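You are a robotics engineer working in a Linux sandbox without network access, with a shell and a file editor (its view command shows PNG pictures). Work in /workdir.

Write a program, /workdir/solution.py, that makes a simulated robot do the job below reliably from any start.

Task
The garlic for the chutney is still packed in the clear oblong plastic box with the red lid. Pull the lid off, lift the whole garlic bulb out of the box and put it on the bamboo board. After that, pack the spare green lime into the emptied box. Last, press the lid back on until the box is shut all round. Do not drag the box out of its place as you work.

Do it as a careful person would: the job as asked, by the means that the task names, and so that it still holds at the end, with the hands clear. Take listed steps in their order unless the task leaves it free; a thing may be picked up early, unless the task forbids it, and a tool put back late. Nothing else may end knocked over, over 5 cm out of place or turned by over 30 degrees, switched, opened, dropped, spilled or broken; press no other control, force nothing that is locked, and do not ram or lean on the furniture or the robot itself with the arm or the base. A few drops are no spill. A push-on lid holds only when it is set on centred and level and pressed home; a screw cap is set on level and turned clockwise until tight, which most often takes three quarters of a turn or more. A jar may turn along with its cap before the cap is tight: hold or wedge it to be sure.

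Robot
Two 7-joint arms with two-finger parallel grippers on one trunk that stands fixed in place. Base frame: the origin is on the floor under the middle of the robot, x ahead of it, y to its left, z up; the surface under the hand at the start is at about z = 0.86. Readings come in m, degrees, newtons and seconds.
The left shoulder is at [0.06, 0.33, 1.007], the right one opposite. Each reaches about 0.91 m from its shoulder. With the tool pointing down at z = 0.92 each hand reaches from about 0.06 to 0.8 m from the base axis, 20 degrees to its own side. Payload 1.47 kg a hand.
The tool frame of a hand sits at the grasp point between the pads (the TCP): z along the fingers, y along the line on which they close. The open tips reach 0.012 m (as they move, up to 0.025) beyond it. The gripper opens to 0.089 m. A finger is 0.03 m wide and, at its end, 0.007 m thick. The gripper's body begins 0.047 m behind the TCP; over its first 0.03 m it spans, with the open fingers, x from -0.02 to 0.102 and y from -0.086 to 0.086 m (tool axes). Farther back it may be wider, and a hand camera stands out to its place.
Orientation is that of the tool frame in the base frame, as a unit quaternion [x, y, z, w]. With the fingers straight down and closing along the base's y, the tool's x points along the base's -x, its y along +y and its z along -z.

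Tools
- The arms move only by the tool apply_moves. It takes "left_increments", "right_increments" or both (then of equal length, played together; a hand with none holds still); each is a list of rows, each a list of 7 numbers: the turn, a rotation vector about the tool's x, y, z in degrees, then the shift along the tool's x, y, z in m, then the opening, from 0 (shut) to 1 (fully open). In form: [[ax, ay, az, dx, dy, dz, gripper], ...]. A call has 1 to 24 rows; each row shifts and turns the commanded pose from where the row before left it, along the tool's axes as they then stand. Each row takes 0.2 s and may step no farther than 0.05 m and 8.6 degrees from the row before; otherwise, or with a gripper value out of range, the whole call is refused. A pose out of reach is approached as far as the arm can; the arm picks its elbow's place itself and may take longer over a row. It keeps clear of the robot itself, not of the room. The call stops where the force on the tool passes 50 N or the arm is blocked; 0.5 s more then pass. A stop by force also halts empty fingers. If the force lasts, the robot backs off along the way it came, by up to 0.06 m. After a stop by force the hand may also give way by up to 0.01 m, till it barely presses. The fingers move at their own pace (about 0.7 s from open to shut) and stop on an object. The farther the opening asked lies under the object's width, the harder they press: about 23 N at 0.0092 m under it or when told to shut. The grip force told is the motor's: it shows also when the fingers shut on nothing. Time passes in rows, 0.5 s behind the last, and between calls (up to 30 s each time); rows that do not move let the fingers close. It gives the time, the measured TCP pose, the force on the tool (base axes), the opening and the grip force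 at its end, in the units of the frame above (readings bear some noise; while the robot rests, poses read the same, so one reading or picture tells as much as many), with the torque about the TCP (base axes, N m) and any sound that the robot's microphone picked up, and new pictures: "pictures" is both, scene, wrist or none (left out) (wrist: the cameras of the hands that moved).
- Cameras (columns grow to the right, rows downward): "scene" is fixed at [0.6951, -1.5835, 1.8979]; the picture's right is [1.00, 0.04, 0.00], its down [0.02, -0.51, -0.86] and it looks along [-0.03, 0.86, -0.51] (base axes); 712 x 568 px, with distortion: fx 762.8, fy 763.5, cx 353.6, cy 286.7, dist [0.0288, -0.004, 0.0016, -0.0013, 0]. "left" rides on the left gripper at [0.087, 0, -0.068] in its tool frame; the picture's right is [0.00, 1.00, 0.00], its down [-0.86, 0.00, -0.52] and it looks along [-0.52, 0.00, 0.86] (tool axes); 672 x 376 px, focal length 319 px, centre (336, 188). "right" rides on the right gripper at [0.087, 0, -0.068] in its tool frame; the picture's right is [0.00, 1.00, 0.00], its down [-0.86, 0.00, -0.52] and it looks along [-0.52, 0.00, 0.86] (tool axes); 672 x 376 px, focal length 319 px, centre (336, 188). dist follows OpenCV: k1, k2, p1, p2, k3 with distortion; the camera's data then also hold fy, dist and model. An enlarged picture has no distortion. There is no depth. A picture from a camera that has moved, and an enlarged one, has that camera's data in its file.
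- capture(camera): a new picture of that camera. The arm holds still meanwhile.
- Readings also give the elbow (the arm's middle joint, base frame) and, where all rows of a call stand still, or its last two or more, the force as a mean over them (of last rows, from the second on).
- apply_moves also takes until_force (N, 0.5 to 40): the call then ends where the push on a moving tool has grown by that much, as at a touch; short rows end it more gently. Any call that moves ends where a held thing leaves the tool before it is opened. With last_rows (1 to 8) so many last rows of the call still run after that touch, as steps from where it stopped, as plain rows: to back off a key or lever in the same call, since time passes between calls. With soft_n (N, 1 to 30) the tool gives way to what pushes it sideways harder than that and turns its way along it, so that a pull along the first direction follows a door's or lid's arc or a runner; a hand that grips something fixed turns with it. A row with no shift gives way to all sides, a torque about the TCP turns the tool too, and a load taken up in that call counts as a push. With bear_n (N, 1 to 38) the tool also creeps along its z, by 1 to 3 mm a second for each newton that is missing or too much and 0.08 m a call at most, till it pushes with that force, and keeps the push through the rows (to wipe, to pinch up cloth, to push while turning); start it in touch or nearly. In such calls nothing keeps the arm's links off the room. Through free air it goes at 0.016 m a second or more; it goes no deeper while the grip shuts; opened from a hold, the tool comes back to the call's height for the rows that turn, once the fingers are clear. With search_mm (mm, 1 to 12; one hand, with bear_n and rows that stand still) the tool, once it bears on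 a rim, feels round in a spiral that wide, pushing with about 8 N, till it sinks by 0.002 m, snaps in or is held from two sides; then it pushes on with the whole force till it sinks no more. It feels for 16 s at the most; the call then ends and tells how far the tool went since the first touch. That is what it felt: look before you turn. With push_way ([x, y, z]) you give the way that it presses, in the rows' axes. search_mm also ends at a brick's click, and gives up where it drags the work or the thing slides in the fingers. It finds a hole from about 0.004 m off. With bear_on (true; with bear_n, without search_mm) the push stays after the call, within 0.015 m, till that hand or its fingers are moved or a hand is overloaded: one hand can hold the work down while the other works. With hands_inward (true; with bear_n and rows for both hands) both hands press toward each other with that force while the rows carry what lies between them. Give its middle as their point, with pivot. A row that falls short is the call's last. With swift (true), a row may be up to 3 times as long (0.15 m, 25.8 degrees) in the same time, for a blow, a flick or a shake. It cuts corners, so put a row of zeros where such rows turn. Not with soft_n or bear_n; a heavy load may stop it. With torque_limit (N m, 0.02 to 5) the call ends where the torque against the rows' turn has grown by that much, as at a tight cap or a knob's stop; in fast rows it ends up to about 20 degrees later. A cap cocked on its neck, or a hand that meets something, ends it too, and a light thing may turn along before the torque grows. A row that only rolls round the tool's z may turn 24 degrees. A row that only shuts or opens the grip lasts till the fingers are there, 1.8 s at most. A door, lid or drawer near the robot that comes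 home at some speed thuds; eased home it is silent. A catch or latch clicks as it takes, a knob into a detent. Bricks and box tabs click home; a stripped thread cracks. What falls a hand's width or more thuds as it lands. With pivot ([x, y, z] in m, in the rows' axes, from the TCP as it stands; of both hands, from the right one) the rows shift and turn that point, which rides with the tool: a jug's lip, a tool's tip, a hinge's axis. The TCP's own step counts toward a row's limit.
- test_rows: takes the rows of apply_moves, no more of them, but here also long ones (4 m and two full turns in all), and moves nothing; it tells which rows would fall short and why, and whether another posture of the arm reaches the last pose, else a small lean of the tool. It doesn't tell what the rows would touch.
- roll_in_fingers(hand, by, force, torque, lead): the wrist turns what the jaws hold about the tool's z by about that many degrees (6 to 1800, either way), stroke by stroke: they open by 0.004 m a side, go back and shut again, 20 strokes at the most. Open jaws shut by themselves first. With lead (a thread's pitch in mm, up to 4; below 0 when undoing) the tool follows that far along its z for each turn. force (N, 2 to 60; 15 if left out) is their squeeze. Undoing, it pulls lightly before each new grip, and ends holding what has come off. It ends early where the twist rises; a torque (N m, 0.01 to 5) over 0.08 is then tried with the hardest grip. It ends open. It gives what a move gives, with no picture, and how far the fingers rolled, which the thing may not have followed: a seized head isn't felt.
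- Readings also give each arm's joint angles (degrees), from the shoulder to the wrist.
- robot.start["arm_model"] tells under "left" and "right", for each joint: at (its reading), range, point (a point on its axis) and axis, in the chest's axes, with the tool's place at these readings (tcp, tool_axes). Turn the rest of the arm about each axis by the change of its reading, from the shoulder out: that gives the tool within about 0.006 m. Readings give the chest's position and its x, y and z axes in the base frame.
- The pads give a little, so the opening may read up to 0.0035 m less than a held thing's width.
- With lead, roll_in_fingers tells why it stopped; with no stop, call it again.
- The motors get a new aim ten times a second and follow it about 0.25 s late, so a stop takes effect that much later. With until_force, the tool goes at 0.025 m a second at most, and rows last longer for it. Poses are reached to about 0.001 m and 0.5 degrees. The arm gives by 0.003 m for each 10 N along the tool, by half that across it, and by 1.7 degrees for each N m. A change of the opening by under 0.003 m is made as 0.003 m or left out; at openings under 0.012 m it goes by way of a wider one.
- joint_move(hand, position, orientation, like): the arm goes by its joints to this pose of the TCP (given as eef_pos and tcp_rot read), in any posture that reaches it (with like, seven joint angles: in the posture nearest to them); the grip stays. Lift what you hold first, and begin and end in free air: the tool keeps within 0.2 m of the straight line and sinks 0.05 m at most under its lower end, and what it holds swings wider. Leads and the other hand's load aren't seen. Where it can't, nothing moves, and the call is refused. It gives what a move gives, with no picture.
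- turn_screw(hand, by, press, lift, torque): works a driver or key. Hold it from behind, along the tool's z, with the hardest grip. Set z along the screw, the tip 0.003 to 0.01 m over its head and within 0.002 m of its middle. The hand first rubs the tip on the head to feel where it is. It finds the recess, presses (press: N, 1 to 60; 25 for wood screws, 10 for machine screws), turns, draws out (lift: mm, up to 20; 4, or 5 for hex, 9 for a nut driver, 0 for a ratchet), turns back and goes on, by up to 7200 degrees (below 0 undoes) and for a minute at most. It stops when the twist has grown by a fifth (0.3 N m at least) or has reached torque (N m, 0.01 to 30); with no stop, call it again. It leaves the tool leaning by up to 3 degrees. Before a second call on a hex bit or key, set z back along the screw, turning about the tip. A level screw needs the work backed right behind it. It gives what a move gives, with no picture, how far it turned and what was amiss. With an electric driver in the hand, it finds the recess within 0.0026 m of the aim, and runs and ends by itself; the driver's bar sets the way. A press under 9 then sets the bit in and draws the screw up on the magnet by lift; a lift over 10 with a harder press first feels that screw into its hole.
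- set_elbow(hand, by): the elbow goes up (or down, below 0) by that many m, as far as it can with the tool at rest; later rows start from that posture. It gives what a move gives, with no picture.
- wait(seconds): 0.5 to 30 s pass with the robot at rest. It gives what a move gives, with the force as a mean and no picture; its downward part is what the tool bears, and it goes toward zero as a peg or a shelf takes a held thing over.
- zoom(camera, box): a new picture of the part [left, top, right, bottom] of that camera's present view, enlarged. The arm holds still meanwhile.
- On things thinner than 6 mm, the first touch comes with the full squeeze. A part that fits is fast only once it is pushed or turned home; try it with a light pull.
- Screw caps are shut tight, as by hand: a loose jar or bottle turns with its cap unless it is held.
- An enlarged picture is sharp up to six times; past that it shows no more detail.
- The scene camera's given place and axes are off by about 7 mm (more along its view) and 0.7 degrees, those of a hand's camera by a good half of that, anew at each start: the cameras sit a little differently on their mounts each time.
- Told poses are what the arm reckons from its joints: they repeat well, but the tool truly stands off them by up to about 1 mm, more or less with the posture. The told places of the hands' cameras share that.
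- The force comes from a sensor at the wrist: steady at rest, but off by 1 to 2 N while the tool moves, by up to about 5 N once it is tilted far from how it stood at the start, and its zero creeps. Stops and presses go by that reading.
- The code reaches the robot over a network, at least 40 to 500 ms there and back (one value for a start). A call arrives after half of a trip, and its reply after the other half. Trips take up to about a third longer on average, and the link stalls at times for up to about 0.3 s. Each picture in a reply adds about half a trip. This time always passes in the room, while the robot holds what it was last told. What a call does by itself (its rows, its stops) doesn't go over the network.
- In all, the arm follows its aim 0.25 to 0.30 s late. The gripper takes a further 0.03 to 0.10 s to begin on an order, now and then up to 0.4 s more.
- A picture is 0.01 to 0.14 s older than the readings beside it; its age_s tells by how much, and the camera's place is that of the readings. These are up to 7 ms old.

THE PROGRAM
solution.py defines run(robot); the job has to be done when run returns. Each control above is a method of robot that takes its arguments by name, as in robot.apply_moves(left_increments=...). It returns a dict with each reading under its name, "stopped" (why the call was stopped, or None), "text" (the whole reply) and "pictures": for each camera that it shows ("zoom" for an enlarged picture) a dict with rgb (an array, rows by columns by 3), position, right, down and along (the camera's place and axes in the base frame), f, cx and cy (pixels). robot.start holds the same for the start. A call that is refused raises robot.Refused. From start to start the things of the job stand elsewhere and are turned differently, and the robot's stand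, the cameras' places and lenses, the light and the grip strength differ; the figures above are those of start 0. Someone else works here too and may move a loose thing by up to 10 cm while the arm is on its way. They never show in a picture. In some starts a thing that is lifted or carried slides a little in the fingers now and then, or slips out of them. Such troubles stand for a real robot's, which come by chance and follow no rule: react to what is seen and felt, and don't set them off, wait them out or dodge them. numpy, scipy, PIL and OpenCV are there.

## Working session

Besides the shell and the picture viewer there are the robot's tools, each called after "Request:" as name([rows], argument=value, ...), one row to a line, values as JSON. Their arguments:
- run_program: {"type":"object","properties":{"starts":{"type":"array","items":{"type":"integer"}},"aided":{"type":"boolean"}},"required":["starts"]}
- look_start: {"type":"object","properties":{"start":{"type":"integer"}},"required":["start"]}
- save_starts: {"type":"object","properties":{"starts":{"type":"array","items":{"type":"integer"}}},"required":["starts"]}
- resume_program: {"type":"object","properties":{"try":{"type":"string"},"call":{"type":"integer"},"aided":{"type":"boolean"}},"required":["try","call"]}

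Start 0 reads:
time: 0.0
left_eef_pos: [0.3635, 0.1463, 1.1726]
left_tcp_rot: [0.0, 1.0, 0.0, 0.0]
left_ft_force: [0.0, 0.0, 0.0]
left_moment: [0.0, 0.0, 0.0]
left_width: 0.0888
left_grip_force: 0.0
left_joint angles: [57.5, -21.7, -19.2, 102.9, -7.0, 97.7, -141.3]
left_elbow: [0.0408, 0.3919, 1.298]
right_eef_pos: [0.3547, -0.1658, 1.1764]
right_tcp_rot: [0.0, 1.0, 0.0, 0.0]
right_ft_force: [0.0, 0.0, 0.0]
right_moment: [0.0, 0.0, 0.0]
right_width: 0.0888
right_grip_force: 0.0
right_joint angles: [66.5, -26.6, -25.4, 104.4, -11.3, 99.8, -138.4]
right_elbow: [0.0449, -0.421, 1.29]
chest position: [-0.0001, 0.0, 1.007]
chest axes: [[1.0, -0.0002, 0.0], [0.0002, 1.0, 0.0], [0.0, 0.0, 1.0]]
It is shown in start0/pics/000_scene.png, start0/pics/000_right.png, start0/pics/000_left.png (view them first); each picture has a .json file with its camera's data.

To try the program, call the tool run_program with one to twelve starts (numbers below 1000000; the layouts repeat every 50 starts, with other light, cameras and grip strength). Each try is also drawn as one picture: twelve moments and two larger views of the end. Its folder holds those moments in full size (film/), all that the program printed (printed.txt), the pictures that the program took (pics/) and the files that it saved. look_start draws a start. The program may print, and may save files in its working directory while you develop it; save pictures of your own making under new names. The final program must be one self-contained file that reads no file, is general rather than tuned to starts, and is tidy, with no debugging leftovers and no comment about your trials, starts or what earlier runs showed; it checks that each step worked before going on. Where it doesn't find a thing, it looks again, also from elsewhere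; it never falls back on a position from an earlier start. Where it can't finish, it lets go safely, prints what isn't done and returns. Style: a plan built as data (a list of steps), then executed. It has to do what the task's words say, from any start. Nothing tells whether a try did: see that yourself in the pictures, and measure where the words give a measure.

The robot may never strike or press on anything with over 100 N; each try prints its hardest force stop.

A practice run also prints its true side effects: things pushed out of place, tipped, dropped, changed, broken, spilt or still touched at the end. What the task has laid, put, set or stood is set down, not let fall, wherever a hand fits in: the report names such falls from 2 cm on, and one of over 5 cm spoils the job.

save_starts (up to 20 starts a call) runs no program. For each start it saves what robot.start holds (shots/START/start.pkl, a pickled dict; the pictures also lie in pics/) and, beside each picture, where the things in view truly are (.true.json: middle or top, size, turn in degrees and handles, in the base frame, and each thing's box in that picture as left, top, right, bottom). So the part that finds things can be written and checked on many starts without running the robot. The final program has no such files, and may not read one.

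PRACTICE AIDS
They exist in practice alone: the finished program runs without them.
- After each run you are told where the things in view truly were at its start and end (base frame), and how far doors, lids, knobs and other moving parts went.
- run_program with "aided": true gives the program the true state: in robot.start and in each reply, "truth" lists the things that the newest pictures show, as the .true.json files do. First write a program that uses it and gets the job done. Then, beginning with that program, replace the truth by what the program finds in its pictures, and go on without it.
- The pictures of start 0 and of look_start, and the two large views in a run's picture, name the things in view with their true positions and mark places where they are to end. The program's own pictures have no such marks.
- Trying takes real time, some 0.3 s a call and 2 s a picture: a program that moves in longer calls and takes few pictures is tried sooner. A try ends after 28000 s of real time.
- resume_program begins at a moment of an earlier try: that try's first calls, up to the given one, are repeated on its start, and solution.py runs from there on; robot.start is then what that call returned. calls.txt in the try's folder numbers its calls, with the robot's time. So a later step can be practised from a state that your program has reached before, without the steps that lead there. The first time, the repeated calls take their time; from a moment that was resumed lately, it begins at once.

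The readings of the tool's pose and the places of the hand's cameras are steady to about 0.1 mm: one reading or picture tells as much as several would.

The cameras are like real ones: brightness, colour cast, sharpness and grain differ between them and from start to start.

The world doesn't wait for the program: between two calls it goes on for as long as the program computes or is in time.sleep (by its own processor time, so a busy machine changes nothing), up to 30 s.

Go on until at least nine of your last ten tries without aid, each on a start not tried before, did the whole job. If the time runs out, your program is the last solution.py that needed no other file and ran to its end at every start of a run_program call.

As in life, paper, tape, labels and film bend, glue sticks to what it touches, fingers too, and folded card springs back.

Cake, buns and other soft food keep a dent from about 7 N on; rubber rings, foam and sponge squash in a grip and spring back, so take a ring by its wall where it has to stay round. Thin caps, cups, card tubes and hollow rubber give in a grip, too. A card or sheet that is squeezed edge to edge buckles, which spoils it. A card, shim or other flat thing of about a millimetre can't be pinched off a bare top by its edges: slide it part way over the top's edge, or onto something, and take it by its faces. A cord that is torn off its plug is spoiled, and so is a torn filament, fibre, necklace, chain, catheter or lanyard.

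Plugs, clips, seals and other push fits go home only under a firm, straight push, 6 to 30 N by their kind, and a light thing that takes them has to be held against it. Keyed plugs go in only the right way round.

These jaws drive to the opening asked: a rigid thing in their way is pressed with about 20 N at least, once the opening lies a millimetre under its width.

```bash
cd /workdir; ls -laR . | head -50; cat start0/pics/*.json; nproc; python3 -c "import cv2, numpy, scipy; print(cv2.__version__, numpy.__version__, scipy.__version__)"
```

```text
.:
total 16
drwxr-xr-x  4 agent agent 4096 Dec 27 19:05 .
drwxr-xr-x 22 root  root  4096 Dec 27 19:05 ..
drwxr-xr-x  2 agent agent 4096 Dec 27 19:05 pics
drwxr-xr-x  3 agent agent 4096 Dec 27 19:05 start0

./pics:
total 8
drwxr-xr-x 2 agent agent 4096 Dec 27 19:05 .
drwxr-xr-x 4 agent agent 4096 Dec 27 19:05 ..

./start0:
total 12
drwxr-xr-x 3 agent agent 4096 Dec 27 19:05 .
drwxr-xr-x 4 agent agent 4096 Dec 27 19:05 ..
drwxr-xr-x 2 agent agent 4096 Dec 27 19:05 pics

./start0/pics:
total 1244
drwxr-xr-x 2 agent agent   4096 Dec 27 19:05 .
drwxr-xr-x 3 agent agent   4096 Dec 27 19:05 ..
-rw-r--r-- 1 agent agent    197 Jan  1  1970 000_left.json
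-rw-r--r-- 1 agent agent 333183 Jan  1  1970 000_left.png
-rw-r--r-- 1 agent agent    198 Jan  1  1970 000_right.json
-rw-r--r-- 1 agent agent 317513 Jan  1  1970 000_right.png
-rw-r--r-- 1 agent agent    275 Jan  1  1970 000_scene.json
-rw-r--r-- 1 agent agent 594327 Jan  1  1970 000_scene.png
{"position": [0.2767, 0.1464, 1.2399], "right": [0.0003, 1.0, -0.0004], "down": [0.8549, -0.0001, 0.5187], "along": [0.5187, -0.0005, -0.8549], "f": 318.7, "cx": 336.0, "cy": 188.0, "age_s": 0.086}{"position": [0.2698, -0.1655, 1.2445], "right": [0.0007, 1.0, -0.0006], "down": [0.8547, -0.0003, 0.5191], "along": [0.5191, -0.0009, -0.8547], "f": 318.7, "cx": 336.0, "cy": 188.0, "age_s": 0.064}{"position": [0.6951, -1.5835, 1.8979], "right": [0.9994, 0.0359, 0.0], "down": [0.0184, -0.5136, -0.8578], "along": [-0.0308, 0.8573, -0.514], "f": 762.8, "cx": 353.6, "cy": 286.7, "fy": 763.5, "dist": [0.0288, -0.004, 0.0016, -0.0013, 0], "model": "radial", "age_s": 0.081}2
4.12.0 2.3.5 1.16.1
```

View /workdir/start0/pics/000_scene.png

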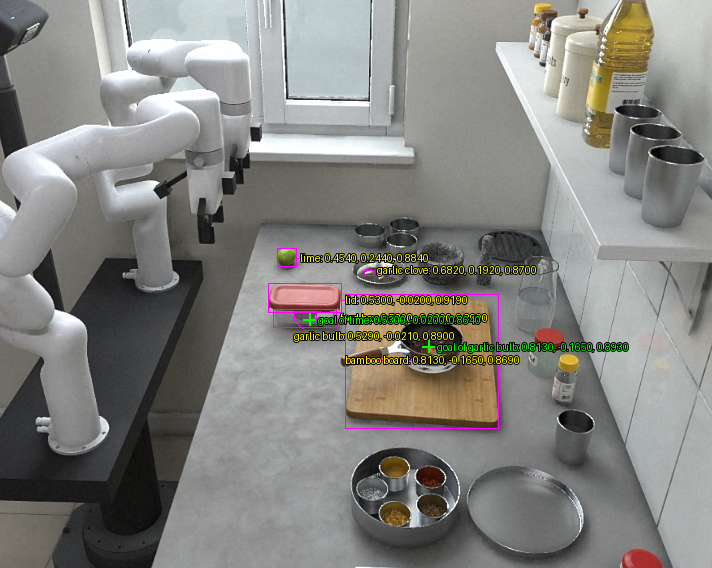

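View /workdir/start0/pics/000_right.png

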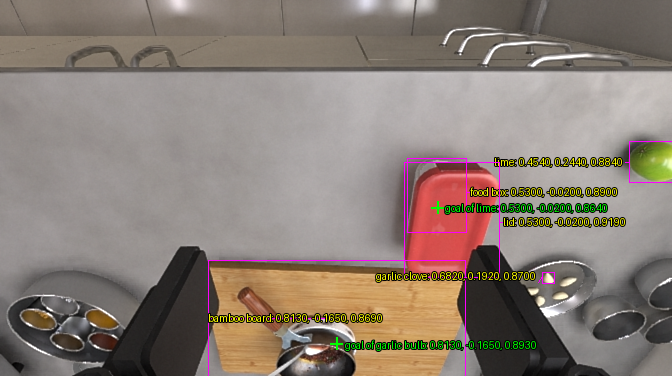

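View /workdir/start0/pics/000_left.png

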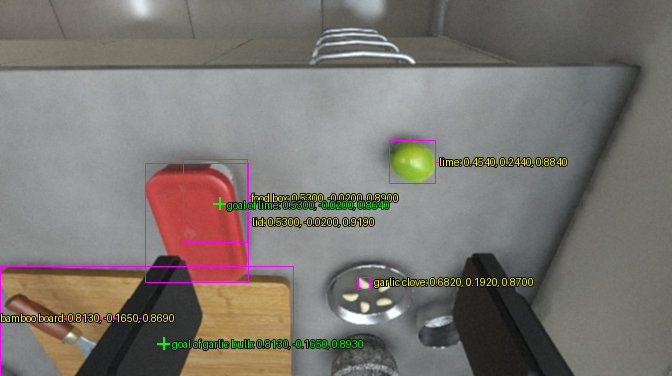

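Request:
save_starts(starts=[0,1,2,3,4,5,6,7,8,9,10,11,12,13,14,15,16,17,18,19])

```text
shots/0: start.pkl, pics/000_scene.true.json, pics/000_right.true.json, pics/000_left.true.json
shots/1: start.pkl, pics/000_scene.true.json, pics/000_right.true.json, pics/000_left.true.json
shots/2: start.pkl, pics/000_scene.true.json, pics/000_right.true.json, pics/000_left.true.json
shots/3: start.pkl, pics/000_scene.true.json, pics/000_right.true.json, pics/000_left.true.json
shots/4: start.pkl, pics/000_scene.true.json, pics/000_right.true.json, pics/000_left.true.json
shots/5: start.pkl, pics/000_scene.true.json, pics/000_right.true.json, pics/000_left.true.json
shots/6: start.pkl, pics/000_scene.true.json, pics/000_right.true.json, pics/000_left.true.json
shots/7: start.pkl, pics/000_scene.true.json, pics/000_right.true.json, pics/000_left.true.json
shots/8: start.pkl, pics/000_scene.true.json, pics/000_right.true.json, pics/000_left.true.json
shots/9: start.pkl, pics/000_scene.true.json, pics/000_right.true.json, pics/000_left.true.json
shots/10: start.pkl, pics/000_scene.true.json, pics/000_right.true.json, pics/000_left.true.json
shots/11: start.pkl, pics/000_scene.true.json, pics/000_right.true.json, pics/000_left.true.json
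shots/12: start.pkl, pics/000_scene.true.json, pics/000_right.true.json, pics/000_left.true.json
shots/13: start.pkl, pics/000_scene.true.json, pics/000_right.true.json, pics/000_left.true.json
shots/14: start.pkl, pics/000_scene.true.json, pics/000_right.true.json, pics/000_left.true.json
shots/15: start.pkl, pics/000_scene.true.json, pics/000_right.true.json, pics/000_left.true.json
shots/16: start.pkl, pics/000_scene.true.json, pics/000_right.true.json, pics/000_left.true.json
shots/17: start.pkl, pics/000_scene.true.json, pics/000_right.true.json, pics/000_left.true.json
shots/18: start.pkl, pics/000_scene.true.json, pics/000_right.true.json, pics/000_left.true.json
shots/19: start.pkl, pics/000_scene.true.json, pics/000_right.true.json, pics/000_left.true.json
```

```bash
cd /workdir; ls shots/0 shots/0/pics; cat shots/0/pics/000_scene.true.json; echo; cat shots/0/pics/000_left.true.json; python3 -c "
import pickle
d=pickle.load(open('shots/0/start.pkl','rb'))
for k,v in d.items():
    if k=='pictures':
        for c,p in v.items(): print(c,{a:(b if a!='rgb' else b.shape) for a,b in p.items()})
    else: print(k,v)
"
```

```text
shots/0:
pics
start.pkl

shots/0/pics:
000_left.json
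000_left.png
000_left.true.json
000_right.json
000_right.png
000_right.true.json
000_scene.json
000_scene.png
000_scene.true.json
{"time_s": 0.0, "things": [{"name": "food box", "centre": [0.53, -0.02, 0.89], "size": [0.162, 0.09, 0.061], "yaw": 0.0, "tilt": 0, "foot_top_z": [0.86, 0.921], "box": [273, 309, 336, 327]}, {"name": "garlic bulb", "centre": [0.529, -0.021, 0.89], "size": [0.056, 0.056, 0.052], "yaw": -90.0, "tilt": 3, "foot_top_z": [0.862, 0.918], "box": [294, 311, 316, 321]}, {"name": "bamboo board", "centre": [0.813, -0.165, 0.869], "size": [0.46, 0.31, 0.018], "yaw": -94.0, "tilt": 0, "foot_top_z": [0.86, 0.878], "box": [345, 294, 498, 428]}, {"name": "lime", "centre": [0.454, 0.244, 0.884], "corners": [[0.479, 0.256, 0.881], [0.452, 0.271, 0.88], [0.429, 0.233, 0.886], [0.458, 0.218, 0.879]], "top_z": 0.907, "box": [277, 248, 296, 266]}, {"name": "food box", "top": [0.53, -0.02, 0.864], "size": [0.13, 0.058], "yaw": 0.0}, {"name": "lid", "centre": [0.53, -0.02, 0.919], "size": [0.17, 0.098, 0.017], "yaw": 0.0, "tilt": 0, "foot_top_z": [0.911, 0.928], "box": [268, 283, 341, 312]}, {"name": "garlic clove", "centre": [0.682, 0.192, 0.87], "size": [0.027, 0.015, 0.011], "yaw": -142.0, "tilt": 0, "foot_top_z": [0.864, 0.875], "box": [364, 270, 373, 275]}]}
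{"time_s": 0.0, "things": [{"name": "food box", "centre": [0.53, -0.02, 0.89], "size": [0.162, 0.09, 0.061], "yaw": 0.0, "tilt": 0, "foot_top_z": [0.86, 0.921], "box": [183, 159, 247, 242]}, {"name": "garlic bulb", "centre": [0.529, -0.021, 0.89], "size": [0.056, 0.056, 0.052], "yaw": -90.0, "tilt": 3, "foot_top_z": [0.862, 0.918]}, {"name": "bamboo board", "centre": [0.813, -0.165, 0.869], "size": [0.46, 0.31, 0.018], "yaw": -94.0, "tilt": 0, "foot_top_z": [0.86, 0.878], "box": [0, 266, 293, 376]}, {"name": "lime", "centre": [0.454, 0.244, 0.884], "corners": [[0.479, 0.256, 0.881], [0.452, 0.271, 0.88], [0.429, 0.233, 0.886], [0.458, 0.218, 0.879]], "top_z": 0.907, "box": [389, 140, 435, 183]}, {"name": "food box", "top": [0.53, -0.02, 0.864], "size": [0.13, 0.058], "yaw": 0.0}, {"name": "lid", "centre": [0.53, -0.02, 0.919], "size": [0.17, 0.098, 0.017], "yaw": 0.0, "tilt": 0, "foot_top_z": [0.911, 0.928], "box": [145, 163, 248, 282]}, {"name": "garlic clove", "centre": [0.682, 0.192, 0.87], "size": [0.027, 0.015, 0.011], "yaw": -142.0, "tilt": 0, "foot_top_z": [0.864, 0.875], "box": [358, 277, 370, 289]}]}stopped None
text time: 0.0
left_eef_pos: [0.3635, 0.1463, 1.1726]
left_tcp_rot: [0.0, 1.0, 0.0, 0.0]
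left_ft_force: [0.0, 0.0, 0.0]
left_moment: [0.0, 0.0, 0.0]
left_width: 0.0888
left_grip_force: 0.0
left_joint angles: [57.5, -21.7, -19.2, 102.9, -7.0, 97.7, -141.3]
left_elbow: [0.0408, 0.3919, 1.298]
right_eef_pos: [0.3547, -0.1658, 1.1764]
right_tcp_rot: [0.0, 1.0, 0.0, 0.0]
right_ft_force: [0.0, 0.0, 0.0]
right_moment: [0.0, 0.0, 0.0]
right_width: 0.0888
right_grip_force: 0.0
right_joint angles: [66.5, -26.6, -25.4, 104.4, -11.3, 99.8, -138.4]
right_elbow: [0.0449, -0.421, 1.29]
chest position: [-0.0001, 0.0, 1.007]
chest axes: [[1.0, -0.0002, 0.0], [0.0002, 1.0, 0.0], [0.0, 0.0, 1.0]]
time 0.0
left_eef_pos [0.3635, 0.1463, 1.1726]
left_tcp_rot [0.0, 1.0, 0.0, 0.0]
left_ft_force [0.0, 0.0, 0.0]
left_moment [0.0, 0.0, 0.0]
left_width 0.0888
left_grip_force 0.0
left_joint angles [57.5, -21.7, -19.2, 102.9, -7.0, 97.7, -141.3]
left_elbow [0.0408, 0.3919, 1.298]
right_eef_pos [0.3547, -0.1658, 1.1764]
right_tcp_rot [0.0, 1.0, 0.0, 0.0]
right_ft_force [0.0, 0.0, 0.0]
right_moment [0.0, 0.0, 0.0]
right_width 0.0888
right_grip_force 0.0
right_joint angles [66.5, -26.6, -25.4, 104.4, -11.3, 99.8, -138.4]
right_elbow [0.0449, -0.421, 1.29]
chest position [-0.0001, 0.0, 1.007]
chest axes [[1.0, -0.0002, 0.0], [0.0002, 1.0, 0.0], [0.0, 0.0, 1.0]]
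scene {'position': array([ 0.6951, -1.5835,  1.8979]), 'right': array([0.9994, 0.0359, 0.    ]), 'down': array([ 0.0184, -0.5136, -0.8578]), 'along': array([-0.0308,  0.8573, -0.514 ]), 'f': 762.8, 'cx': 353.6, 'cy': 286.7, 'fy': 763.5, 'dist': array([ 0.0288, -0.004 ,  0.0016, -0.0013,  0.    ]), 'model': 'radial', 'age_s': 0.081, 'rgb': (568, 712, 3)}
right {'position': array([ 0.2698, -0.1655,  1.2445]), 'right': array([ 7.e-04,  1.e+00, -6.e-04]), 'down': array([ 8.547e-01, -3.000e-04,  5.191e-01]), 'along': array([ 0.5191, -0.0009, -0.8547]), 'f': 318.7, 'cx': 336.0, 'cy': 188.0, 'age_s': 0.064, 'rgb': (376, 672, 3)}
left {'position': array([0.2767, 0.1464, 1.2399]), 'right': array([ 3.e-04,  1.e+00, -4.e-04]), 'down': array([ 8.549e-01, -1.000e-04,  5.187e-01]), 'along': array([ 5.187e-01, -5.000e-04, -8.549e-01]), 'f': 318.7, 'cx': 336.0, 'cy': 188.0, 'age_s': 0.086, 'rgb': (376, 672, 3)}
arm_model {'left': {'at': [57.51, -21.73, -19.19, 102.91, -7.04, 97.67, -141.35], 'range': [[-175.0, 175.0], [-116.0, 118.0], [-175.0, 175.0], [-3.0, 181.0], [-175.0, 175.0], [-95.0, 178.0], [-175.0, 175.0]], 'point': [[0.06, 0.33, 0.0], [0.06, 0.33, 0.0], [0.0017, 0.4215, 0.2722], [0.041, 0.3919, 0.2905], [0.304, 0.1937, 0.4124], [0.304, 0.1937, 0.4124], [0.3634, 0.1463, 0.3154]], 'axis': [[0.0, 0.0, -1.0], [0.8435, 0.5371, 0.0], [0.1989, -0.3124, -0.9289], [0.6327, 0.7648, -0.1217], [-0.7739, 0.6191, -0.1333], [0.6247, 0.7809, -0.0002], [0.0002, 0.0001, 1.0]], 'slides': [False, False, False, False, False, False, False], 'tcp': [0.3633, 0.1462, 0.1656], 'tool_axes': [[-1.0, 0.0001, 0.0002], [0.0001, 1.0, -0.0001], [-0.0002, -0.0001, -1.0]]}, 'right': {'at': [66.51, -26.64, -25.37, 104.44, -11.26, 99.77, -138.36], 'range': [[-175.0, 175.0], [-116.0, 118.0], [-175.0, 175.0], [-3.0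, 181.0], [-175.0, 175.0], [-95.0, 178.0], [-175.0, 175.0]], 'point': [[0.06, -0.33, 0.0], [0.06, -0.33, 0.0], [0.0076, -0.4505, 0.2619], [0.0452, -0.4206, 0.2832], [0.2979, -0.2163, 0.4161], [0.2979, -0.2163, 0.4161], [0.3547, -0.1658, 0.3191]], 'axis': [[0.0, 0.0, 1.0], [-0.9171, 0.3986, 0.0], [-0.1787, -0.4113, 0.8938], [-0.6761, 0.7113, 0.1921], [0.7368, 0.6545, 0.1695], [-0.6641, 0.7476, -0.0003], [0.0001, -0.0004, -1.0]], 'slides': [False, False, False, False, False, False, False], 'tcp': [0.3547, -0.1659, 0.1693], 'tool_axes': [[-1.0, 0.0005, -0.0001], [0.0005, 1.0, -0.0004], [0.0001, -0.0004, -1.0]]}}
```

Request:
save_starts(starts=[20,21,22,23,24,25,26,27,28,29])

```text
shots/20: start.pkl, pics/000_scene.true.json, pics/000_right.true.json, pics/000_left.true.json
shots/21: start.pkl, pics/000_scene.true.json, pics/000_right.true.json, pics/000_left.true.json
shots/22: start.pkl, pics/000_scene.true.json, pics/000_right.true.json, pics/000_left.true.json
shots/23: start.pkl, pics/000_scene.true.json, pics/000_right.true.json, pics/000_left.true.json
shots/24: start.pkl, pics/000_scene.true.json, pics/000_right.true.json, pics/000_left.true.json
shots/25: start.pkl, pics/000_scene.true.json, pics/000_right.true.json, pics/000_left.true.json
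shots/26: start.pkl, pics/000_scene.true.json, pics/000_right.true.json, pics/000_left.true.json
shots/27: start.pkl, pics/000_scene.true.json, pics/000_right.true.json, pics/000_left.true.json
shots/28: start.pkl, pics/000_scene.true.json, pics/000_right.true.json, pics/000_left.true.json
shots/29: start.pkl, pics/000_scene.true.json, pics/000_right.true.json, pics/000_left.true.json
```

```bash
cd /workdir; cat > tab.py <<'E'
import json,pickle,numpy as np
for s in range(30):
    t=json.load(open(f'shots/{s}/pics/000_scene.true.json'))['things']
    d=pickle.load(open(f'shots/{s}/start.pkl','rb'))
    o=[]
    for x in t:
        if 'centre' in x and x['name']!='garlic clove':
            o.append(f"{x['name'][:6]} {x['centre']} {x.get('yaw','')} {x.get('size','') if s<3 or x['name'] in('garlic bulb',) else ''}")
    print(s,' | '.join(o))
    print('    ',d['left_eef_pos'],d['right_eef_pos'],d['scene']['position'], d['chest position'])
E
python3 tab.py
python3 - <<'E'
from PIL import Image
for k in range(3):
    W=Image.new('RGB',(4*500,3*400))
    for i in range(10):
        s=k*10+i
        im=Image.open(f'/workdir/shots/{s}/pics/000_scene.png').resize((500,400))
        W.paste(im,((i%4)*500,(i//4)*400))
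    W.save(f'/workdir/m{k}.png')
E
```

```text
0 food b [0.53, -0.02, 0.89] 0.0 [0.162, 0.09, 0.061] | garlic [0.529, -0.021, 0.89] -90.0 [0.056, 0.056, 0.052] | bamboo [0.813, -0.165, 0.869] -94.0 [0.46, 0.31, 0.018] | lime [0.454, 0.244, 0.884]   | lid [0.53, -0.02, 0.919] 0.0 [0.17, 0.098, 0.017]Traceback (most recent call last):
  File "/workdir/tab.py", line 10, in <module>
    print('    ',d['left_eef_pos'],d['right_eef_pos'],d['scene']['position'], d['chest position'])
                                                      ~^^^^^^^^^
KeyError: 'scene'
```

View /workdir/m0.png

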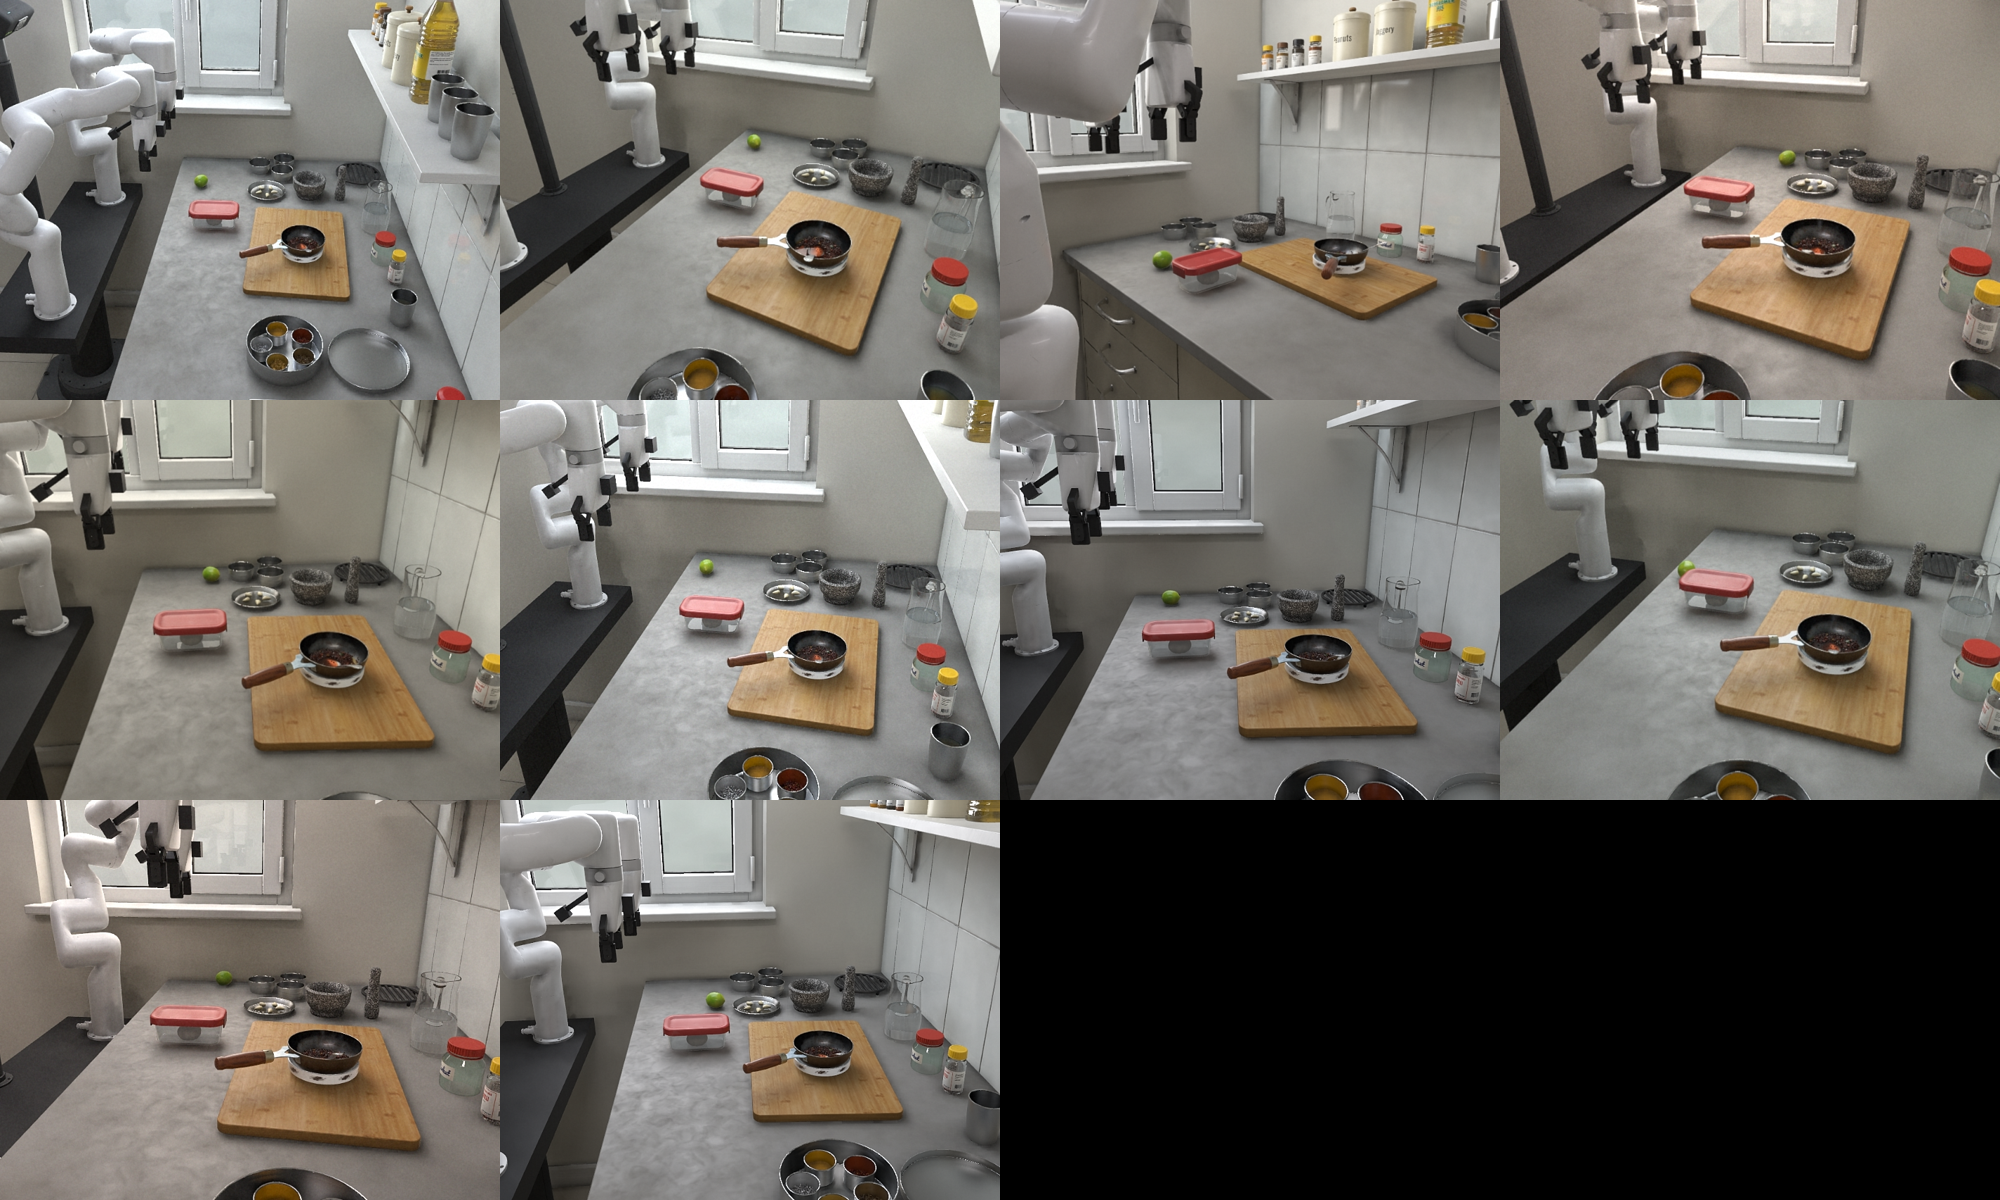

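```bash
cd /workdir; sed -i "s/d\['scene'\]/d['pictures']['scene']/" tab.py; python3 tab.py
```

```text
0 food b [0.53, -0.02, 0.89] 0.0 [0.162, 0.09, 0.061] | garlic [0.529, -0.021, 0.89] -90.0 [0.056, 0.056, 0.052] | bamboo [0.813, -0.165, 0.869] -94.0 [0.46, 0.31, 0.018] | lime [0.454, 0.244, 0.884]   | lid [0.53, -0.02, 0.919] 0.0 [0.17, 0.098, 0.017]
     [0.3635, 0.1463, 1.1726] [0.3547, -0.1658, 1.1764] [ 0.6951 -1.5835  1.8979] [-0.0001, 0.0, 1.007]
1 food b [0.58, 0.03, 0.89] 0.0 [0.162, 0.09, 0.061] | garlic [0.579, 0.029, 0.89] -90.0 [0.056, 0.056, 0.052] | bamboo [0.863, -0.115, 0.869] -94.0 [0.46, 0.31, 0.018] | lime [0.494, 0.385, 0.884]   | lid [0.58, 0.03, 0.919] 0.0 [0.17, 0.098, 0.017]
     [0.354, 0.1677, 1.1759] [0.375, -0.1125, 1.226] [ 1.0199 -0.8321  1.4486] [0.0002, 0.0, 1.007]
2 food b [0.53, -0.02, 0.89] 0.0 [0.162, 0.09, 0.061] | garlic [0.529, -0.021, 0.89] -90.0 [0.056, 0.056, 0.052] | bamboo [0.813, -0.165, 0.869] -94.0 [0.46, 0.31, 0.018] | lime [0.501, 0.151, 0.884]   | lid [0.53, -0.02, 0.919] 0.0 [0.17, 0.098, 0.017]
     [0.3593, 0.1558, 1.192] [0.3623, -0.15, 1.2289] [-0.0166 -0.7835  1.2469] [-0.0001, -0.0001, 1.0071]
3 food b [0.53, -0.02, 0.89] 0.0  | garlic [0.529, -0.021, 0.89] -90.0 [0.056, 0.056, 0.052] | bamboo [0.813, -0.165, 0.869] -94.0  | lime [0.586, 0.361, 0.884]   | lid [0.53, -0.02, 0.919] 0.0 
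     [0.3601, 0.1548, 1.1545] [0.3731, -0.1189, 1.1404] [ 0.9809 -0.9031  1.3378] [0.0001, -0.0002, 1.007]
4 food b [0.53, -0.02, 0.89] 0.0  | garlic [0.529, -0.021, 0.89] -90.0 [0.056, 0.056, 0.052] | bamboo [0.813, -0.165, 0.869] -94.0  | lime [0.583, 0.367, 0.884]   | lid [0.53, -0.02, 0.919] 0.0 
     [0.3651, 0.1392, 1.2387] [0.3762, -0.1066, 1.1599] [ 0.5868 -0.9458  1.4037] [-0.0001, -0.0, 1.007]
5 food b [0.58, 0.03, 0.89] 0.0  | garlic [0.579, 0.029, 0.89] -90.0 [0.056, 0.056, 0.052] | bamboo [0.863, -0.115, 0.869] -94.0  | lime [0.48, 0.367, 0.884]   | lid [0.58, 0.03, 0.919] 0.0 
     [0.3613, 0.151, 1.223] [0.3644, -0.143, 1.1973] [ 0.8983 -1.204   1.6031] [0.0001, -0.0001, 1.0071]
6 food b [0.53, -0.02, 0.89] 0.0  | garlic [0.529, -0.021, 0.89] -90.0 [0.056, 0.056, 0.052] | bamboo [0.813, -0.165, 0.869] -94.0  | lime [0.482, 0.372, 0.884]   | lid [0.53, -0.02, 0.919] 0.0 
     [0.3464, 0.1822, 1.2029] [0.3688, -0.1312, 1.1675] [ 0.5943 -0.9953  1.2916] [0.0001, 0.0, 1.0069]
7 food b [0.58, 0.03, 0.89] 0.0  | garlic [0.579, 0.029, 0.89] -90.0 [0.056, 0.056, 0.052] | bamboo [0.863, -0.115, 0.869] -94.0  | lime [0.455, 0.148, 0.884]   | lid [0.58, 0.03, 0.919] 0.0 
     [0.3655, 0.1403, 1.1914] [0.3673, -0.1364, 1.2258] [ 0.9228 -0.9295  1.4208] [-0.0002, 0.0002, 1.007]
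8 food b [0.38, 0.03, 0.89] 0.0  | garlic [0.379, 0.029, 0.89] -90.0 [0.056, 0.056, 0.052] | bamboo [0.663, -0.115, 0.869] -94.0  | lime [0.402, 0.496, 0.884]   | lid [0.38, 0.03, 0.919] 0.0  | small  [0.56, 0.255, 0.868] -90.0  | temper [0.612, -0.169, 0.917] -90.0  | small  [0.53, 0.435, 0.88] -90.0  | steel  [0.677, -0.2, 0.93] -84.0 
     [0.333, 0.2059, 1.1849] [0.3756, -0.1104, 1.2315] [ 0.5862 -0.9188  1.2702] [-0.0002, -0.0002, 1.0071]
9 food b [0.53, -0.02, 0.89] 0.0  | garlic [0.529, -0.021, 0.89] -90.0 [0.056, 0.056, 0.052] | bamboo [0.813, -0.165, 0.869] -94.0  | lime [0.585, 0.232, 0.884]   | lid [0.53, -0.02, 0.919] 0.0  | small  [0.71, 0.205, 0.868] -90.0 
     [0.3683, 0.1337, 1.1447] [0.3586, -0.1579, 1.166] [ 0.559  -1.3023  1.4963] [-0.0001, -0.0002, 1.0071]
10 food b [0.48, -0.02, 0.89] 0.0  | garlic [0.479, -0.021, 0.89] -90.0 [0.056, 0.056, 0.052] | bamboo [0.763, -0.165, 0.869] -94.0  | lime [0.496, 0.227, 0.884]   | lid [0.48, -0.02, 0.919] 0.0 
     [0.3727, 0.1199, 1.2279] [0.3428, -0.1891, 1.1803] [ 0.16   -1.2041  1.5602] [-0.0, 0.0, 1.0069]
11 food b [0.53, -0.02, 0.89] 0.0  | garlic [0.529, -0.021, 0.89] -90.0 [0.056, 0.056, 0.052] | bamboo [0.813, -0.165, 0.869] -94.0  | lime [0.58, 0.191, 0.884]   | lid [0.53, -0.02, 0.919] 0.0 
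     [0.3607, 0.1509, 1.1583] [0.3612, -0.1506, 1.1569] [ 0.6726 -1.2885  1.5511] [-0.0, -0.0, 1.0069]
12 food b [0.58, -0.02, 0.89] 0.0  | garlic [0.579, -0.021, 0.89] -90.0 [0.056, 0.056, 0.052] | bamboo [0.863, -0.165, 0.869] -94.0  | lime [0.512, 0.416, 0.884]   | lid [0.58, -0.02, 0.919] 0.0 
     [0.3611, 0.1522, 1.2165] [0.3585, -0.1578, 1.2017] [ 1.008  -0.8883  1.4214] [-0.0001, -0.0001, 1.0071]
13 food b [0.48, 0.03, 0.89] 0.0  | garlic [0.479, 0.029, 0.89] -90.0 [0.056, 0.056, 0.052] | bamboo [0.763, -0.115, 0.869] -94.0  | lime [0.484, 0.332, 0.884]   | lid [0.48, 0.03, 0.919] 0.0 
     [0.3469, 0.1811, 1.1865] [0.3706, -0.1263, 1.23] [ 0.729 -0.889  1.42 ] [0.0002, 0.0, 1.007]
14 food b [0.48, -0.02, 0.89] 0.0  | garlic [0.479, -0.021, 0.89] -90.0 [0.056, 0.056, 0.052] | bamboo [0.763, -0.165, 0.869] -94.0  | lime [0.511, 0.15, 0.884]   | lid [0.48, -0.02, 0.919] 0.0  | small  [0.66, 0.205, 0.868] -90.0 
     [0.3679, 0.1347, 1.1611] [0.3649, -0.1421, 1.2276] [ 0.8383 -0.9596  1.3523] [0.0001, -0.0, 1.007]
15 food b [0.53, 0.03, 0.89] 0.0  | garlic [0.529, 0.029, 0.89] -90.0 [0.056, 0.056, 0.052] | bamboo [0.813, -0.115, 0.869] -94.0  | lime [0.483, 0.164, 0.884]   | lid [0.53, 0.03, 0.919] 0.0 
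     [0.3645, 0.1426, 1.2127] [0.378, -0.0996, 1.2132] [ 0.5677 -0.9025  1.5111] [-0.0, 0.0002, 1.0068]
16 food b [0.58, 0.03, 0.89] 0.0  | garlic [0.579, 0.029, 0.89] -90.0 [0.056, 0.056, 0.052] | bamboo [0.863, -0.115, 0.869] -94.0  | lime [0.63, 0.237, 0.884]   | lid [0.58, 0.03, 0.919] 0.0 
     [0.3591, 0.1566, 1.1421] [0.3643, -0.1424, 1.1971] [-0.0687 -1.0491  1.3757] [0.0, -0.0001, 1.0069]
17 food b [0.53, -0.02, 0.89] 0.0  | garlic [0.529, -0.021, 0.89] -90.0 [0.056, 0.056, 0.052] | bamboo [0.813, -0.165, 0.869] -94.0  | lime [0.498, 0.235, 0.884]   | lid [0.53, -0.02, 0.919] 0.0 
     [0.3489, 0.1781, 1.2247] [0.3575, -0.1594, 1.158] [ 0.5357 -1.0121  1.2782] [-0.0, -0.0002, 1.007]
18 food b [0.48, 0.03, 0.89] 0.0  | garlic [0.479, 0.029, 0.89] -90.0 [0.056, 0.056, 0.052] | bamboo [0.763, -0.115, 0.869] -94.0  | lime [0.533, 0.454, 0.884]   | lid [0.48, 0.03, 0.919] 0.0 
     [0.3321, 0.2088, 1.2342] [0.3817, -0.0857, 1.1665] [ 0.8524 -0.9018  1.2238] [0.0, -0.0001, 1.007]
19 food b [0.43, -0.02, 0.89] 0.0  | garlic [0.429, -0.021, 0.89] -90.0 [0.056, 0.056, 0.052] | bamboo [0.713, -0.165, 0.869] -94.0  | lime [0.407, 0.451, 0.884]   | lid [0.43, -0.02, 0.919] 0.0  | small  [0.61, 0.205, 0.868] -90.0  | temper [0.662, -0.219, 0.917] -90.0 
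     [0.3595, 0.1551, 1.2114] [0.3581, -0.1574, 1.1709] [ 0.7786 -1.1538  1.7267] [0.0, -0.0001, 1.0069]
20 food b [0.58, -0.02, 0.89] 0.0  | garlic [0.579, -0.021, 0.89] -90.0 [0.056, 0.056, 0.052] | bamboo [0.863, -0.165, 0.869] -94.0  | lime [0.531, 0.249, 0.884]   | lid [0.58, -0.02, 0.919] 0.0 
     [0.3672, 0.1373, 1.1771] [0.3649, -0.1436, 1.1745] [ 0.7197 -1.0328  1.1964] [0.0003, -0.0, 1.0071]
21 food b [0.53, -0.02, 0.89] 0.0  | garlic [0.529, -0.021, 0.89] -90.0 [0.056, 0.056, 0.052] | bamboo [0.813, -0.165, 0.869] -94.0  | lime [0.383, 0.019, 0.884]   | lid [0.53, -0.02, 0.919] 0.0 
     [0.3761, 0.1073, 1.2391] [0.359, -0.1564, 1.2246] [ 0.2882 -1.0023  1.4254] [-0.0, -0.0001, 1.0071]
22 food b [0.48, 0.03, 0.89] 0.0  | garlic [0.479, 0.029, 0.89] -90.0 [0.056, 0.056, 0.052] | bamboo [0.763, -0.115, 0.869] -94.0  | lime [0.493, 0.507, 0.884]   | lid [0.48, 0.03, 0.919] 0.0 
     [0.3363, 0.2004, 1.2243] [0.3746, -0.1128, 1.1976] [ 0.8808 -1.1731  1.5422] [-0.0, -0.0, 1.007]
23 food b [0.53, 0.03, 0.89] 0.0  | garlic [0.529, 0.029, 0.89] -90.0 [0.056, 0.056, 0.052] | bamboo [0.813, -0.115, 0.869] -94.0  | lime [0.504, 0.454, 0.884]   | lid [0.53, 0.03, 0.919] 0.0 
     [0.3259, 0.2171, 1.2164] [0.3838, -0.0768, 1.1845] [ 0.5836 -0.9489  1.2125] [0.0001, 0.0, 1.0069]
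24 food b [0.58, -0.02, 0.89] 0.0  | garlic [0.579, -0.021, 0.89] -90.0 [0.056, 0.056, 0.052] | bamboo [0.863, -0.165, 0.869] -94.0  | lime [0.589, 0.264, 0.884]   | lid [0.58, -0.02, 0.919] 0.0 
     [0.3624, 0.1482, 1.1663] [0.3663, -0.1384, 1.1693] [ 0.8956 -0.9167  1.4456] [-0.0, 0.0, 1.0069]
25 food b [0.53, -0.02, 0.89] 0.0  | garlic [0.529, -0.021, 0.89] -90.0 [0.056, 0.056, 0.052] | bamboo [0.813, -0.165, 0.869] -94.0  | lime [0.573, 0.216, 0.884]   | lid [0.53, -0.02, 0.919] 0.0 
     [0.3739, 0.1157, 1.1772] [0.3614, -0.1506, 1.1386] [ 0.1494 -0.8286  1.3976] [0.0001, 0.0002, 1.0069]
26 food b [0.53, 0.03, 0.89] 0.0  | garlic [0.529, 0.029, 0.89] -90.0 [0.056, 0.056, 0.052] | bamboo [0.813, -0.115, 0.869] -94.0  | lime [0.448, 0.419, 0.884]   | lid [0.53, 0.03, 0.919] 0.0 
     [0.3578, 0.1597, 1.1351] [0.3806, -0.0919, 1.1608] [ 0.888  -0.9147  1.2781] [-0.0001, 0.0001, 1.007]
27 food b [0.48, -0.02, 0.89] 0.0  | garlic [0.479, -0.021, 0.89] -90.0 [0.056, 0.056, 0.052] | bamboo [0.763, -0.165, 0.869] -94.0  | lime [0.354, 0.116, 0.884]   | lid [0.48, -0.02, 0.919] 0.0 
     [0.3753, 0.1108, 1.2197] [0.3574, -0.16, 1.1422] [ 0.4183 -0.9578  1.5532] [0.0001, -0.0, 1.0069]
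28 food b [0.53, 0.03, 0.89] 0.0  | garlic [0.529, 0.029, 0.89] -90.0 [0.056, 0.056, 0.052] | bamboo [0.813, -0.115, 0.869] -94.0  | lime [0.409, 0.255, 0.884]   | lid [0.53, 0.03, 0.919] 0.0 
     [0.3441, 0.1879, 1.1672] [0.3814, -0.0885, 1.1781] [ 0.8485 -1.3151  1.3505] [0.0001, 0.0, 1.007]
29 food b [0.53, -0.02, 0.89] 0.0  | garlic [0.529, -0.021, 0.89] -90.0 [0.056, 0.056, 0.052] | bamboo [0.813, -0.165, 0.869] -94.0  | lime [0.379, 0.205, 0.884]   | lid [0.53, -0.02, 0.919] 0.0 
     [0.3748, 0.1135, 1.2155] [0.3621, -0.1497, 1.2423] [ 0.0355 -0.9151  1.2867] [0.0, -0.0001, 1.007]
```

```bash
cd /workdir; cat > lib.py <<'E'
import numpy as np, cv2
from scipy.spatial.transform import Rotation as Rot, Slerp
from PIL import Image

DOWN = np.array([[-1.,0,0],[0,1,0],[0,0,-1]])
def Rz(a): return Rot.from_euler('z',a,degrees=True).as_matrix()
def Ry(a): return Rot.from_euler('y',a,degrees=True).as_matrix()
def Rx(a): return Rot.from_euler('x',a,degrees=True).as_matrix()
def frame(z,y):
    z=np.array(z,float); z/=np.linalg.norm(z); y=np.array(y,float); y-=z*(y@z); y/=np.linalg.norm(y)
    return np.stack([np.cross(y,z),y,z],1)

class Bot:
    def __init__(s,robot):
        s.r=robot; s.last=robot.start
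        s.g={h:(1.0 if robot.start[h+'_grip_force']<1 else 0.0) for h in('left','right')}
        for h in s.g:
            if robot.start[h+'_grip_force']<1: s.g[h]=min(1,robot.start[h+'_width']/0.0888)
        s.n=0
    def pose(s,h):
        return np.array(s.last[h+'_eef_pos']), Rot.from_quat(s.last[h+'_tcp_rot']).as_matrix()
    def rows(s,h,way,step=0.04,turn=8,n=None):
        p,R=s.pose(h); out=[]
        for q,Q,g in way:
            q=p if q is None else np.array(q,float); Q=R if Q is None else Q
            if g is not None: s.g[h]=g
            rv=Rot.from_matrix(R.T@Q).as_rotvec()
            k=n or max(1,int(np.ceil(np.linalg.norm(q-p)/step)),int(np.ceil(np.degrees(np.linalg.norm(rv))/turn)))
            dR=Rot.from_rotvec(rv/k).as_matrix(); d=(q-p)/k
            for i in range(k):
                out.append([*np.degrees(rv/k),*(R.T@d),s.g[h]]); R=R@dR
            p=q
        return [[float(x) for x in r] for r in out]
    def go(s,h,p=None,R=None,g=None,step=0.04,turn=8,hold=0,**kw):
        return s.path(h,[(p,R,g)],step,turn,hold,**kw)
    def path(s,h,way,step=0.04,turn=8,hold=0,**kw):
        rows=s.rows(h,way,step,turn)+[[0,0,0,0,0,0,s.g[h]]]*hold
        while rows:
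            k=dict(kw)
            if len(rows)>24: k.pop('pictures',None)
            s.last=s.r.apply_moves(**{h+'_increments':rows[:24]},**k); rows=rows[24:]
            if s.last['stopped']: break
        s.show(h); return s.last
    def show(s,h,tag=''):
        l=s.last; p,R=s.pose(h)
        print(f"{tag} t={l['time']} {h} p={p} z={R[:,2].round(3)} y={R[:,1].round(3)} F={l[h+'_ft_force']} M={l[h+'_moment']} w={l[h+'_width']} gf={l[h+'_grip_force']} stop={l['stopped']}")
        ex=[x for x in l['text'].split('\n') if not x.startswith(('left_','right_','time','chest'))]
        if ex: print('    ',ex)
def truth(r,name):
    for t in r['truth']:
        if t['name']==name and 'centre' in t: return t
def project(pic,P):
    d=np.array(P,float)-pic['position']
    z=d@pic['along']; return np.stack([pic['cx']+pic['f']*(d@pic['right'])/z,pic['cy']+pic['f']*(d@pic['down'])/z],-1)
E
cat > e1.py <<'E'
def run(robot):
    b=Bot(robot)
    print(robot.start['truth'])
    c=np.array([0.53,-0.02,0.919])
    s=robot.start['pictures']['scene']; u,v=project(s,c-[0,0,.02])
    robot.zoom(camera='scene',box=[u-60,v-48,u+60,v+48])
    b.go('left',[0.36,0.3,1.2])
    r=b.go('right',[0.60,-0.02,1.05],DOWN,pictures='wrist')
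    print(r['text'])
    print(r.keys())
    b.go('right',[0.45,-0.2,1.1],DOWN)
    # side view
    R=frame([0,0.5,-0.866],[1,0,0])
    print(R)
    R=frame([0,0.5,-0.866],[-1,0,0])
    print(R)
    for y in ([1,0,0],[-1,0,0]):
      for z in ([0,0.5,-0.866],[0,0.9,-0.3],[0,1,0]):
        R=frame(z,y)
        rows=b.rows('right',[([0.53,-0.15,0.95],R,None)],step=0.05,turn=8.5)
        print(y,z,R[:,0],robot.test_rows(right_increments=rows)['text'])
    R=frame([0,0.95,-0.3],[1,0,0])
    if R[2,0]<0: R=frame([0,0.95,-0.3],[-1,0,0])
    r=b.go('right',[0.53,-0.16,1.0],R,pictures='both')
    r=b.go('right',[0.53,-0.14,0.93],R,pictures='both')
E
cat lib.py e1.py > solution.py
```

```text
(no output)
```

Request:
run_program(starts=[0], aided=true)

```text
start 0: the program ran to its end; ended at 17 s after 12 calls; force stops 0; side effects: none; picture: runs/003_start0/film.png
truly, at the start (base frame, m): food box middle [0.53, -0.02, 0.89], turned 0.0 degrees; garlic bulb middle [0.529, -0.021, 0.89], turned -90.0 degrees; bamboo board middle [0.813, -0.165, 0.869], turned -94.0 degrees; lime middle [0.454, 0.244, 0.884]; food box top [0.53, -0.02, 0.864], turned 0.0 degrees; lid middle [0.53, -0.02, 0.919], turned 0.0 degrees; garlic clove middle [0.682, 0.192, 0.87], turned -142.0 degrees
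truly, at the end (base frame, m): food box middle [0.53, -0.02, 0.89], turned 0.0 degrees; garlic bulb middle [0.529, -0.021, 0.89], turned -90.0 degrees; bamboo board middle [0.813, -0.165, 0.869], turned -94.0 degrees; lime middle [0.454, 0.244, 0.884]; food box top [0.53, -0.02, 0.864], turned 0.0 degrees; lid middle [0.53, -0.02, 0.919], turned 0.0 degrees; tempering pan middle [0.762, -0.219, 0.917], turned -90.0 degrees; flowered dish middle [0.824, -0.197, 0.892], turned -90.0 degrees; steel spoon middle [0.827, -0.251, 0.93], turned -84.0 degrees; garlic clove middle [0.714, 0.173, 0.87], turned -90.0 degrees; garlic clove middle [0.682, 0.192, 0.87], turned -142.0 degrees; small steel plate middle [0.71, 0.205, 0.868], turned -90.0 degrees; garlic clove middle [0.74, 0.199, 0.87], turned 2.0 degrees; garlic clove middle [0.688, 0.229, 0.87], turned 126.0 degrees; top left counter drawer middle [0.703, 0.189, 0.741], slid to 0.0 (shut 0.0, open 0.705); garlic clove middle [0.725, 0.23, 0.87], turned 94.0 degrees
truly, parts that move: window handle turns from 0 (shut) to 90 (open) degrees: 0 at the start, 0 to 0 on the way, 0 at the end; top left counter drawer slides from 0 (shut) to 705 (open) mm: 0 at the start, 0 to 0 on the way, 0 at the end
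left_moment', 'left_width', 'left_grip_force', 'left_joint angles', 'left_elbow', 'right_eef_pos', 'right_tcp_rot', 'right_ft_force', 'right_moment', 'right_width', 'right_grip_force', 'right_joint angles', 'right_elbow', "right joints allow a turn about the tool's z of", 'the left upper arm leant on something, up to 12 N', 'chest position', 'chest axes', 'stops so far', 'truth', 'pictures'])
 t=7.8 right p=[ 0.4493 -0.1997  1.0998] z=[ 0.002  0.002 -1.   ] y=[-0.     1.     0.002] F=[-0.1, -0.1, 0.8] M=[0.01, 0.01, -0.02] w=0.0888 gf=0.1 stop=None
     ["right joints allow a turn about the tool's z of: [330.0, -70.0]", 'the left upper arm leant on something, up to 23 N', 'stops so far: 1']
[[-0.          1.          0.        ]
 [ 0.86601905  0.          0.500011  ]
 [ 0.500011    0.         -0.86601905]]
[[-0.         -1.          0.        ]
 [-0.86601905  0.          0.500011  ]
 [-0.500011    0.         -0.86601905]]
[1, 0, 0] [0, 0.5, -0.866] [-0.          0.86601905  0.500011  ] every row is in reach
[1, 0, 0] [0, 0.9, -0.3] [-0.          0.31622777  0.9486833 ] every row is in reach
[1, 0, 0] [0, 1, 0] [0. 0. 1.] every row is in reach
[-1, 0, 0] [0, 0.5, -0.866] [-0.         -0.86601905 -0.500011  ] right hand would fall short: row 9, 10, 11, 12 (row 9: joint 7 at its end (1 is at the shoulder); short by 0.005 m and 3.0 degrees; another posture of the arm reaches the last pose)
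[-1, 0, 0] [0, 0.9, -0.3] [-0.         -0.31622777 -0.9486833 ] right hand would fall short: row 9, 10, 11, 12, 13 (row 9: joint 2, 7 at its end (1 is at the shoulder); short by 0.006 m and 3.0 degrees; another posture of the arm reaches the last pose)
[-1, 0, 0] [0, 1, 0] [ 0.  0. -1.] right hand would fall short: row 10, 11, 12, 13, 14, 15 (row 10: joint 2, 7 at its end (1 is at the shoulder); short by 0.005 m and 3.0 degrees; another posture of the arm reaches the last pose)
 t=14.7 right p=[ 0.5306 -0.1602  1.0009] z=[-0.001  0.954 -0.299] y=[ 1.     0.001 -0.001] F=[-1.4, 0.6, 0.1] M=[-0.05, -0.08, -0.22] w=0.0888 gf=0.2 stop=None
     ["right joints allow a turn about the tool's z of: [300.0, -40.0]", 'the left upper arm leant on something, up to 10 N', 'stops so far: 1']
 t=16.8 right p=[ 0.53   -0.14    0.9289] z=[-0.001  0.954 -0.301] y=[1.    0.001 0.001] F=[-1.7, 0.6, 0.3] M=[-0.08, -0.1, -0.25] w=0.0888 gf=0.1 stop=None
     ["right joints allow a turn about the tool's z of: [310.0, -30.0]", 'the left upper arm leant on something, up to 11 N', 'stops so far: 1']
```

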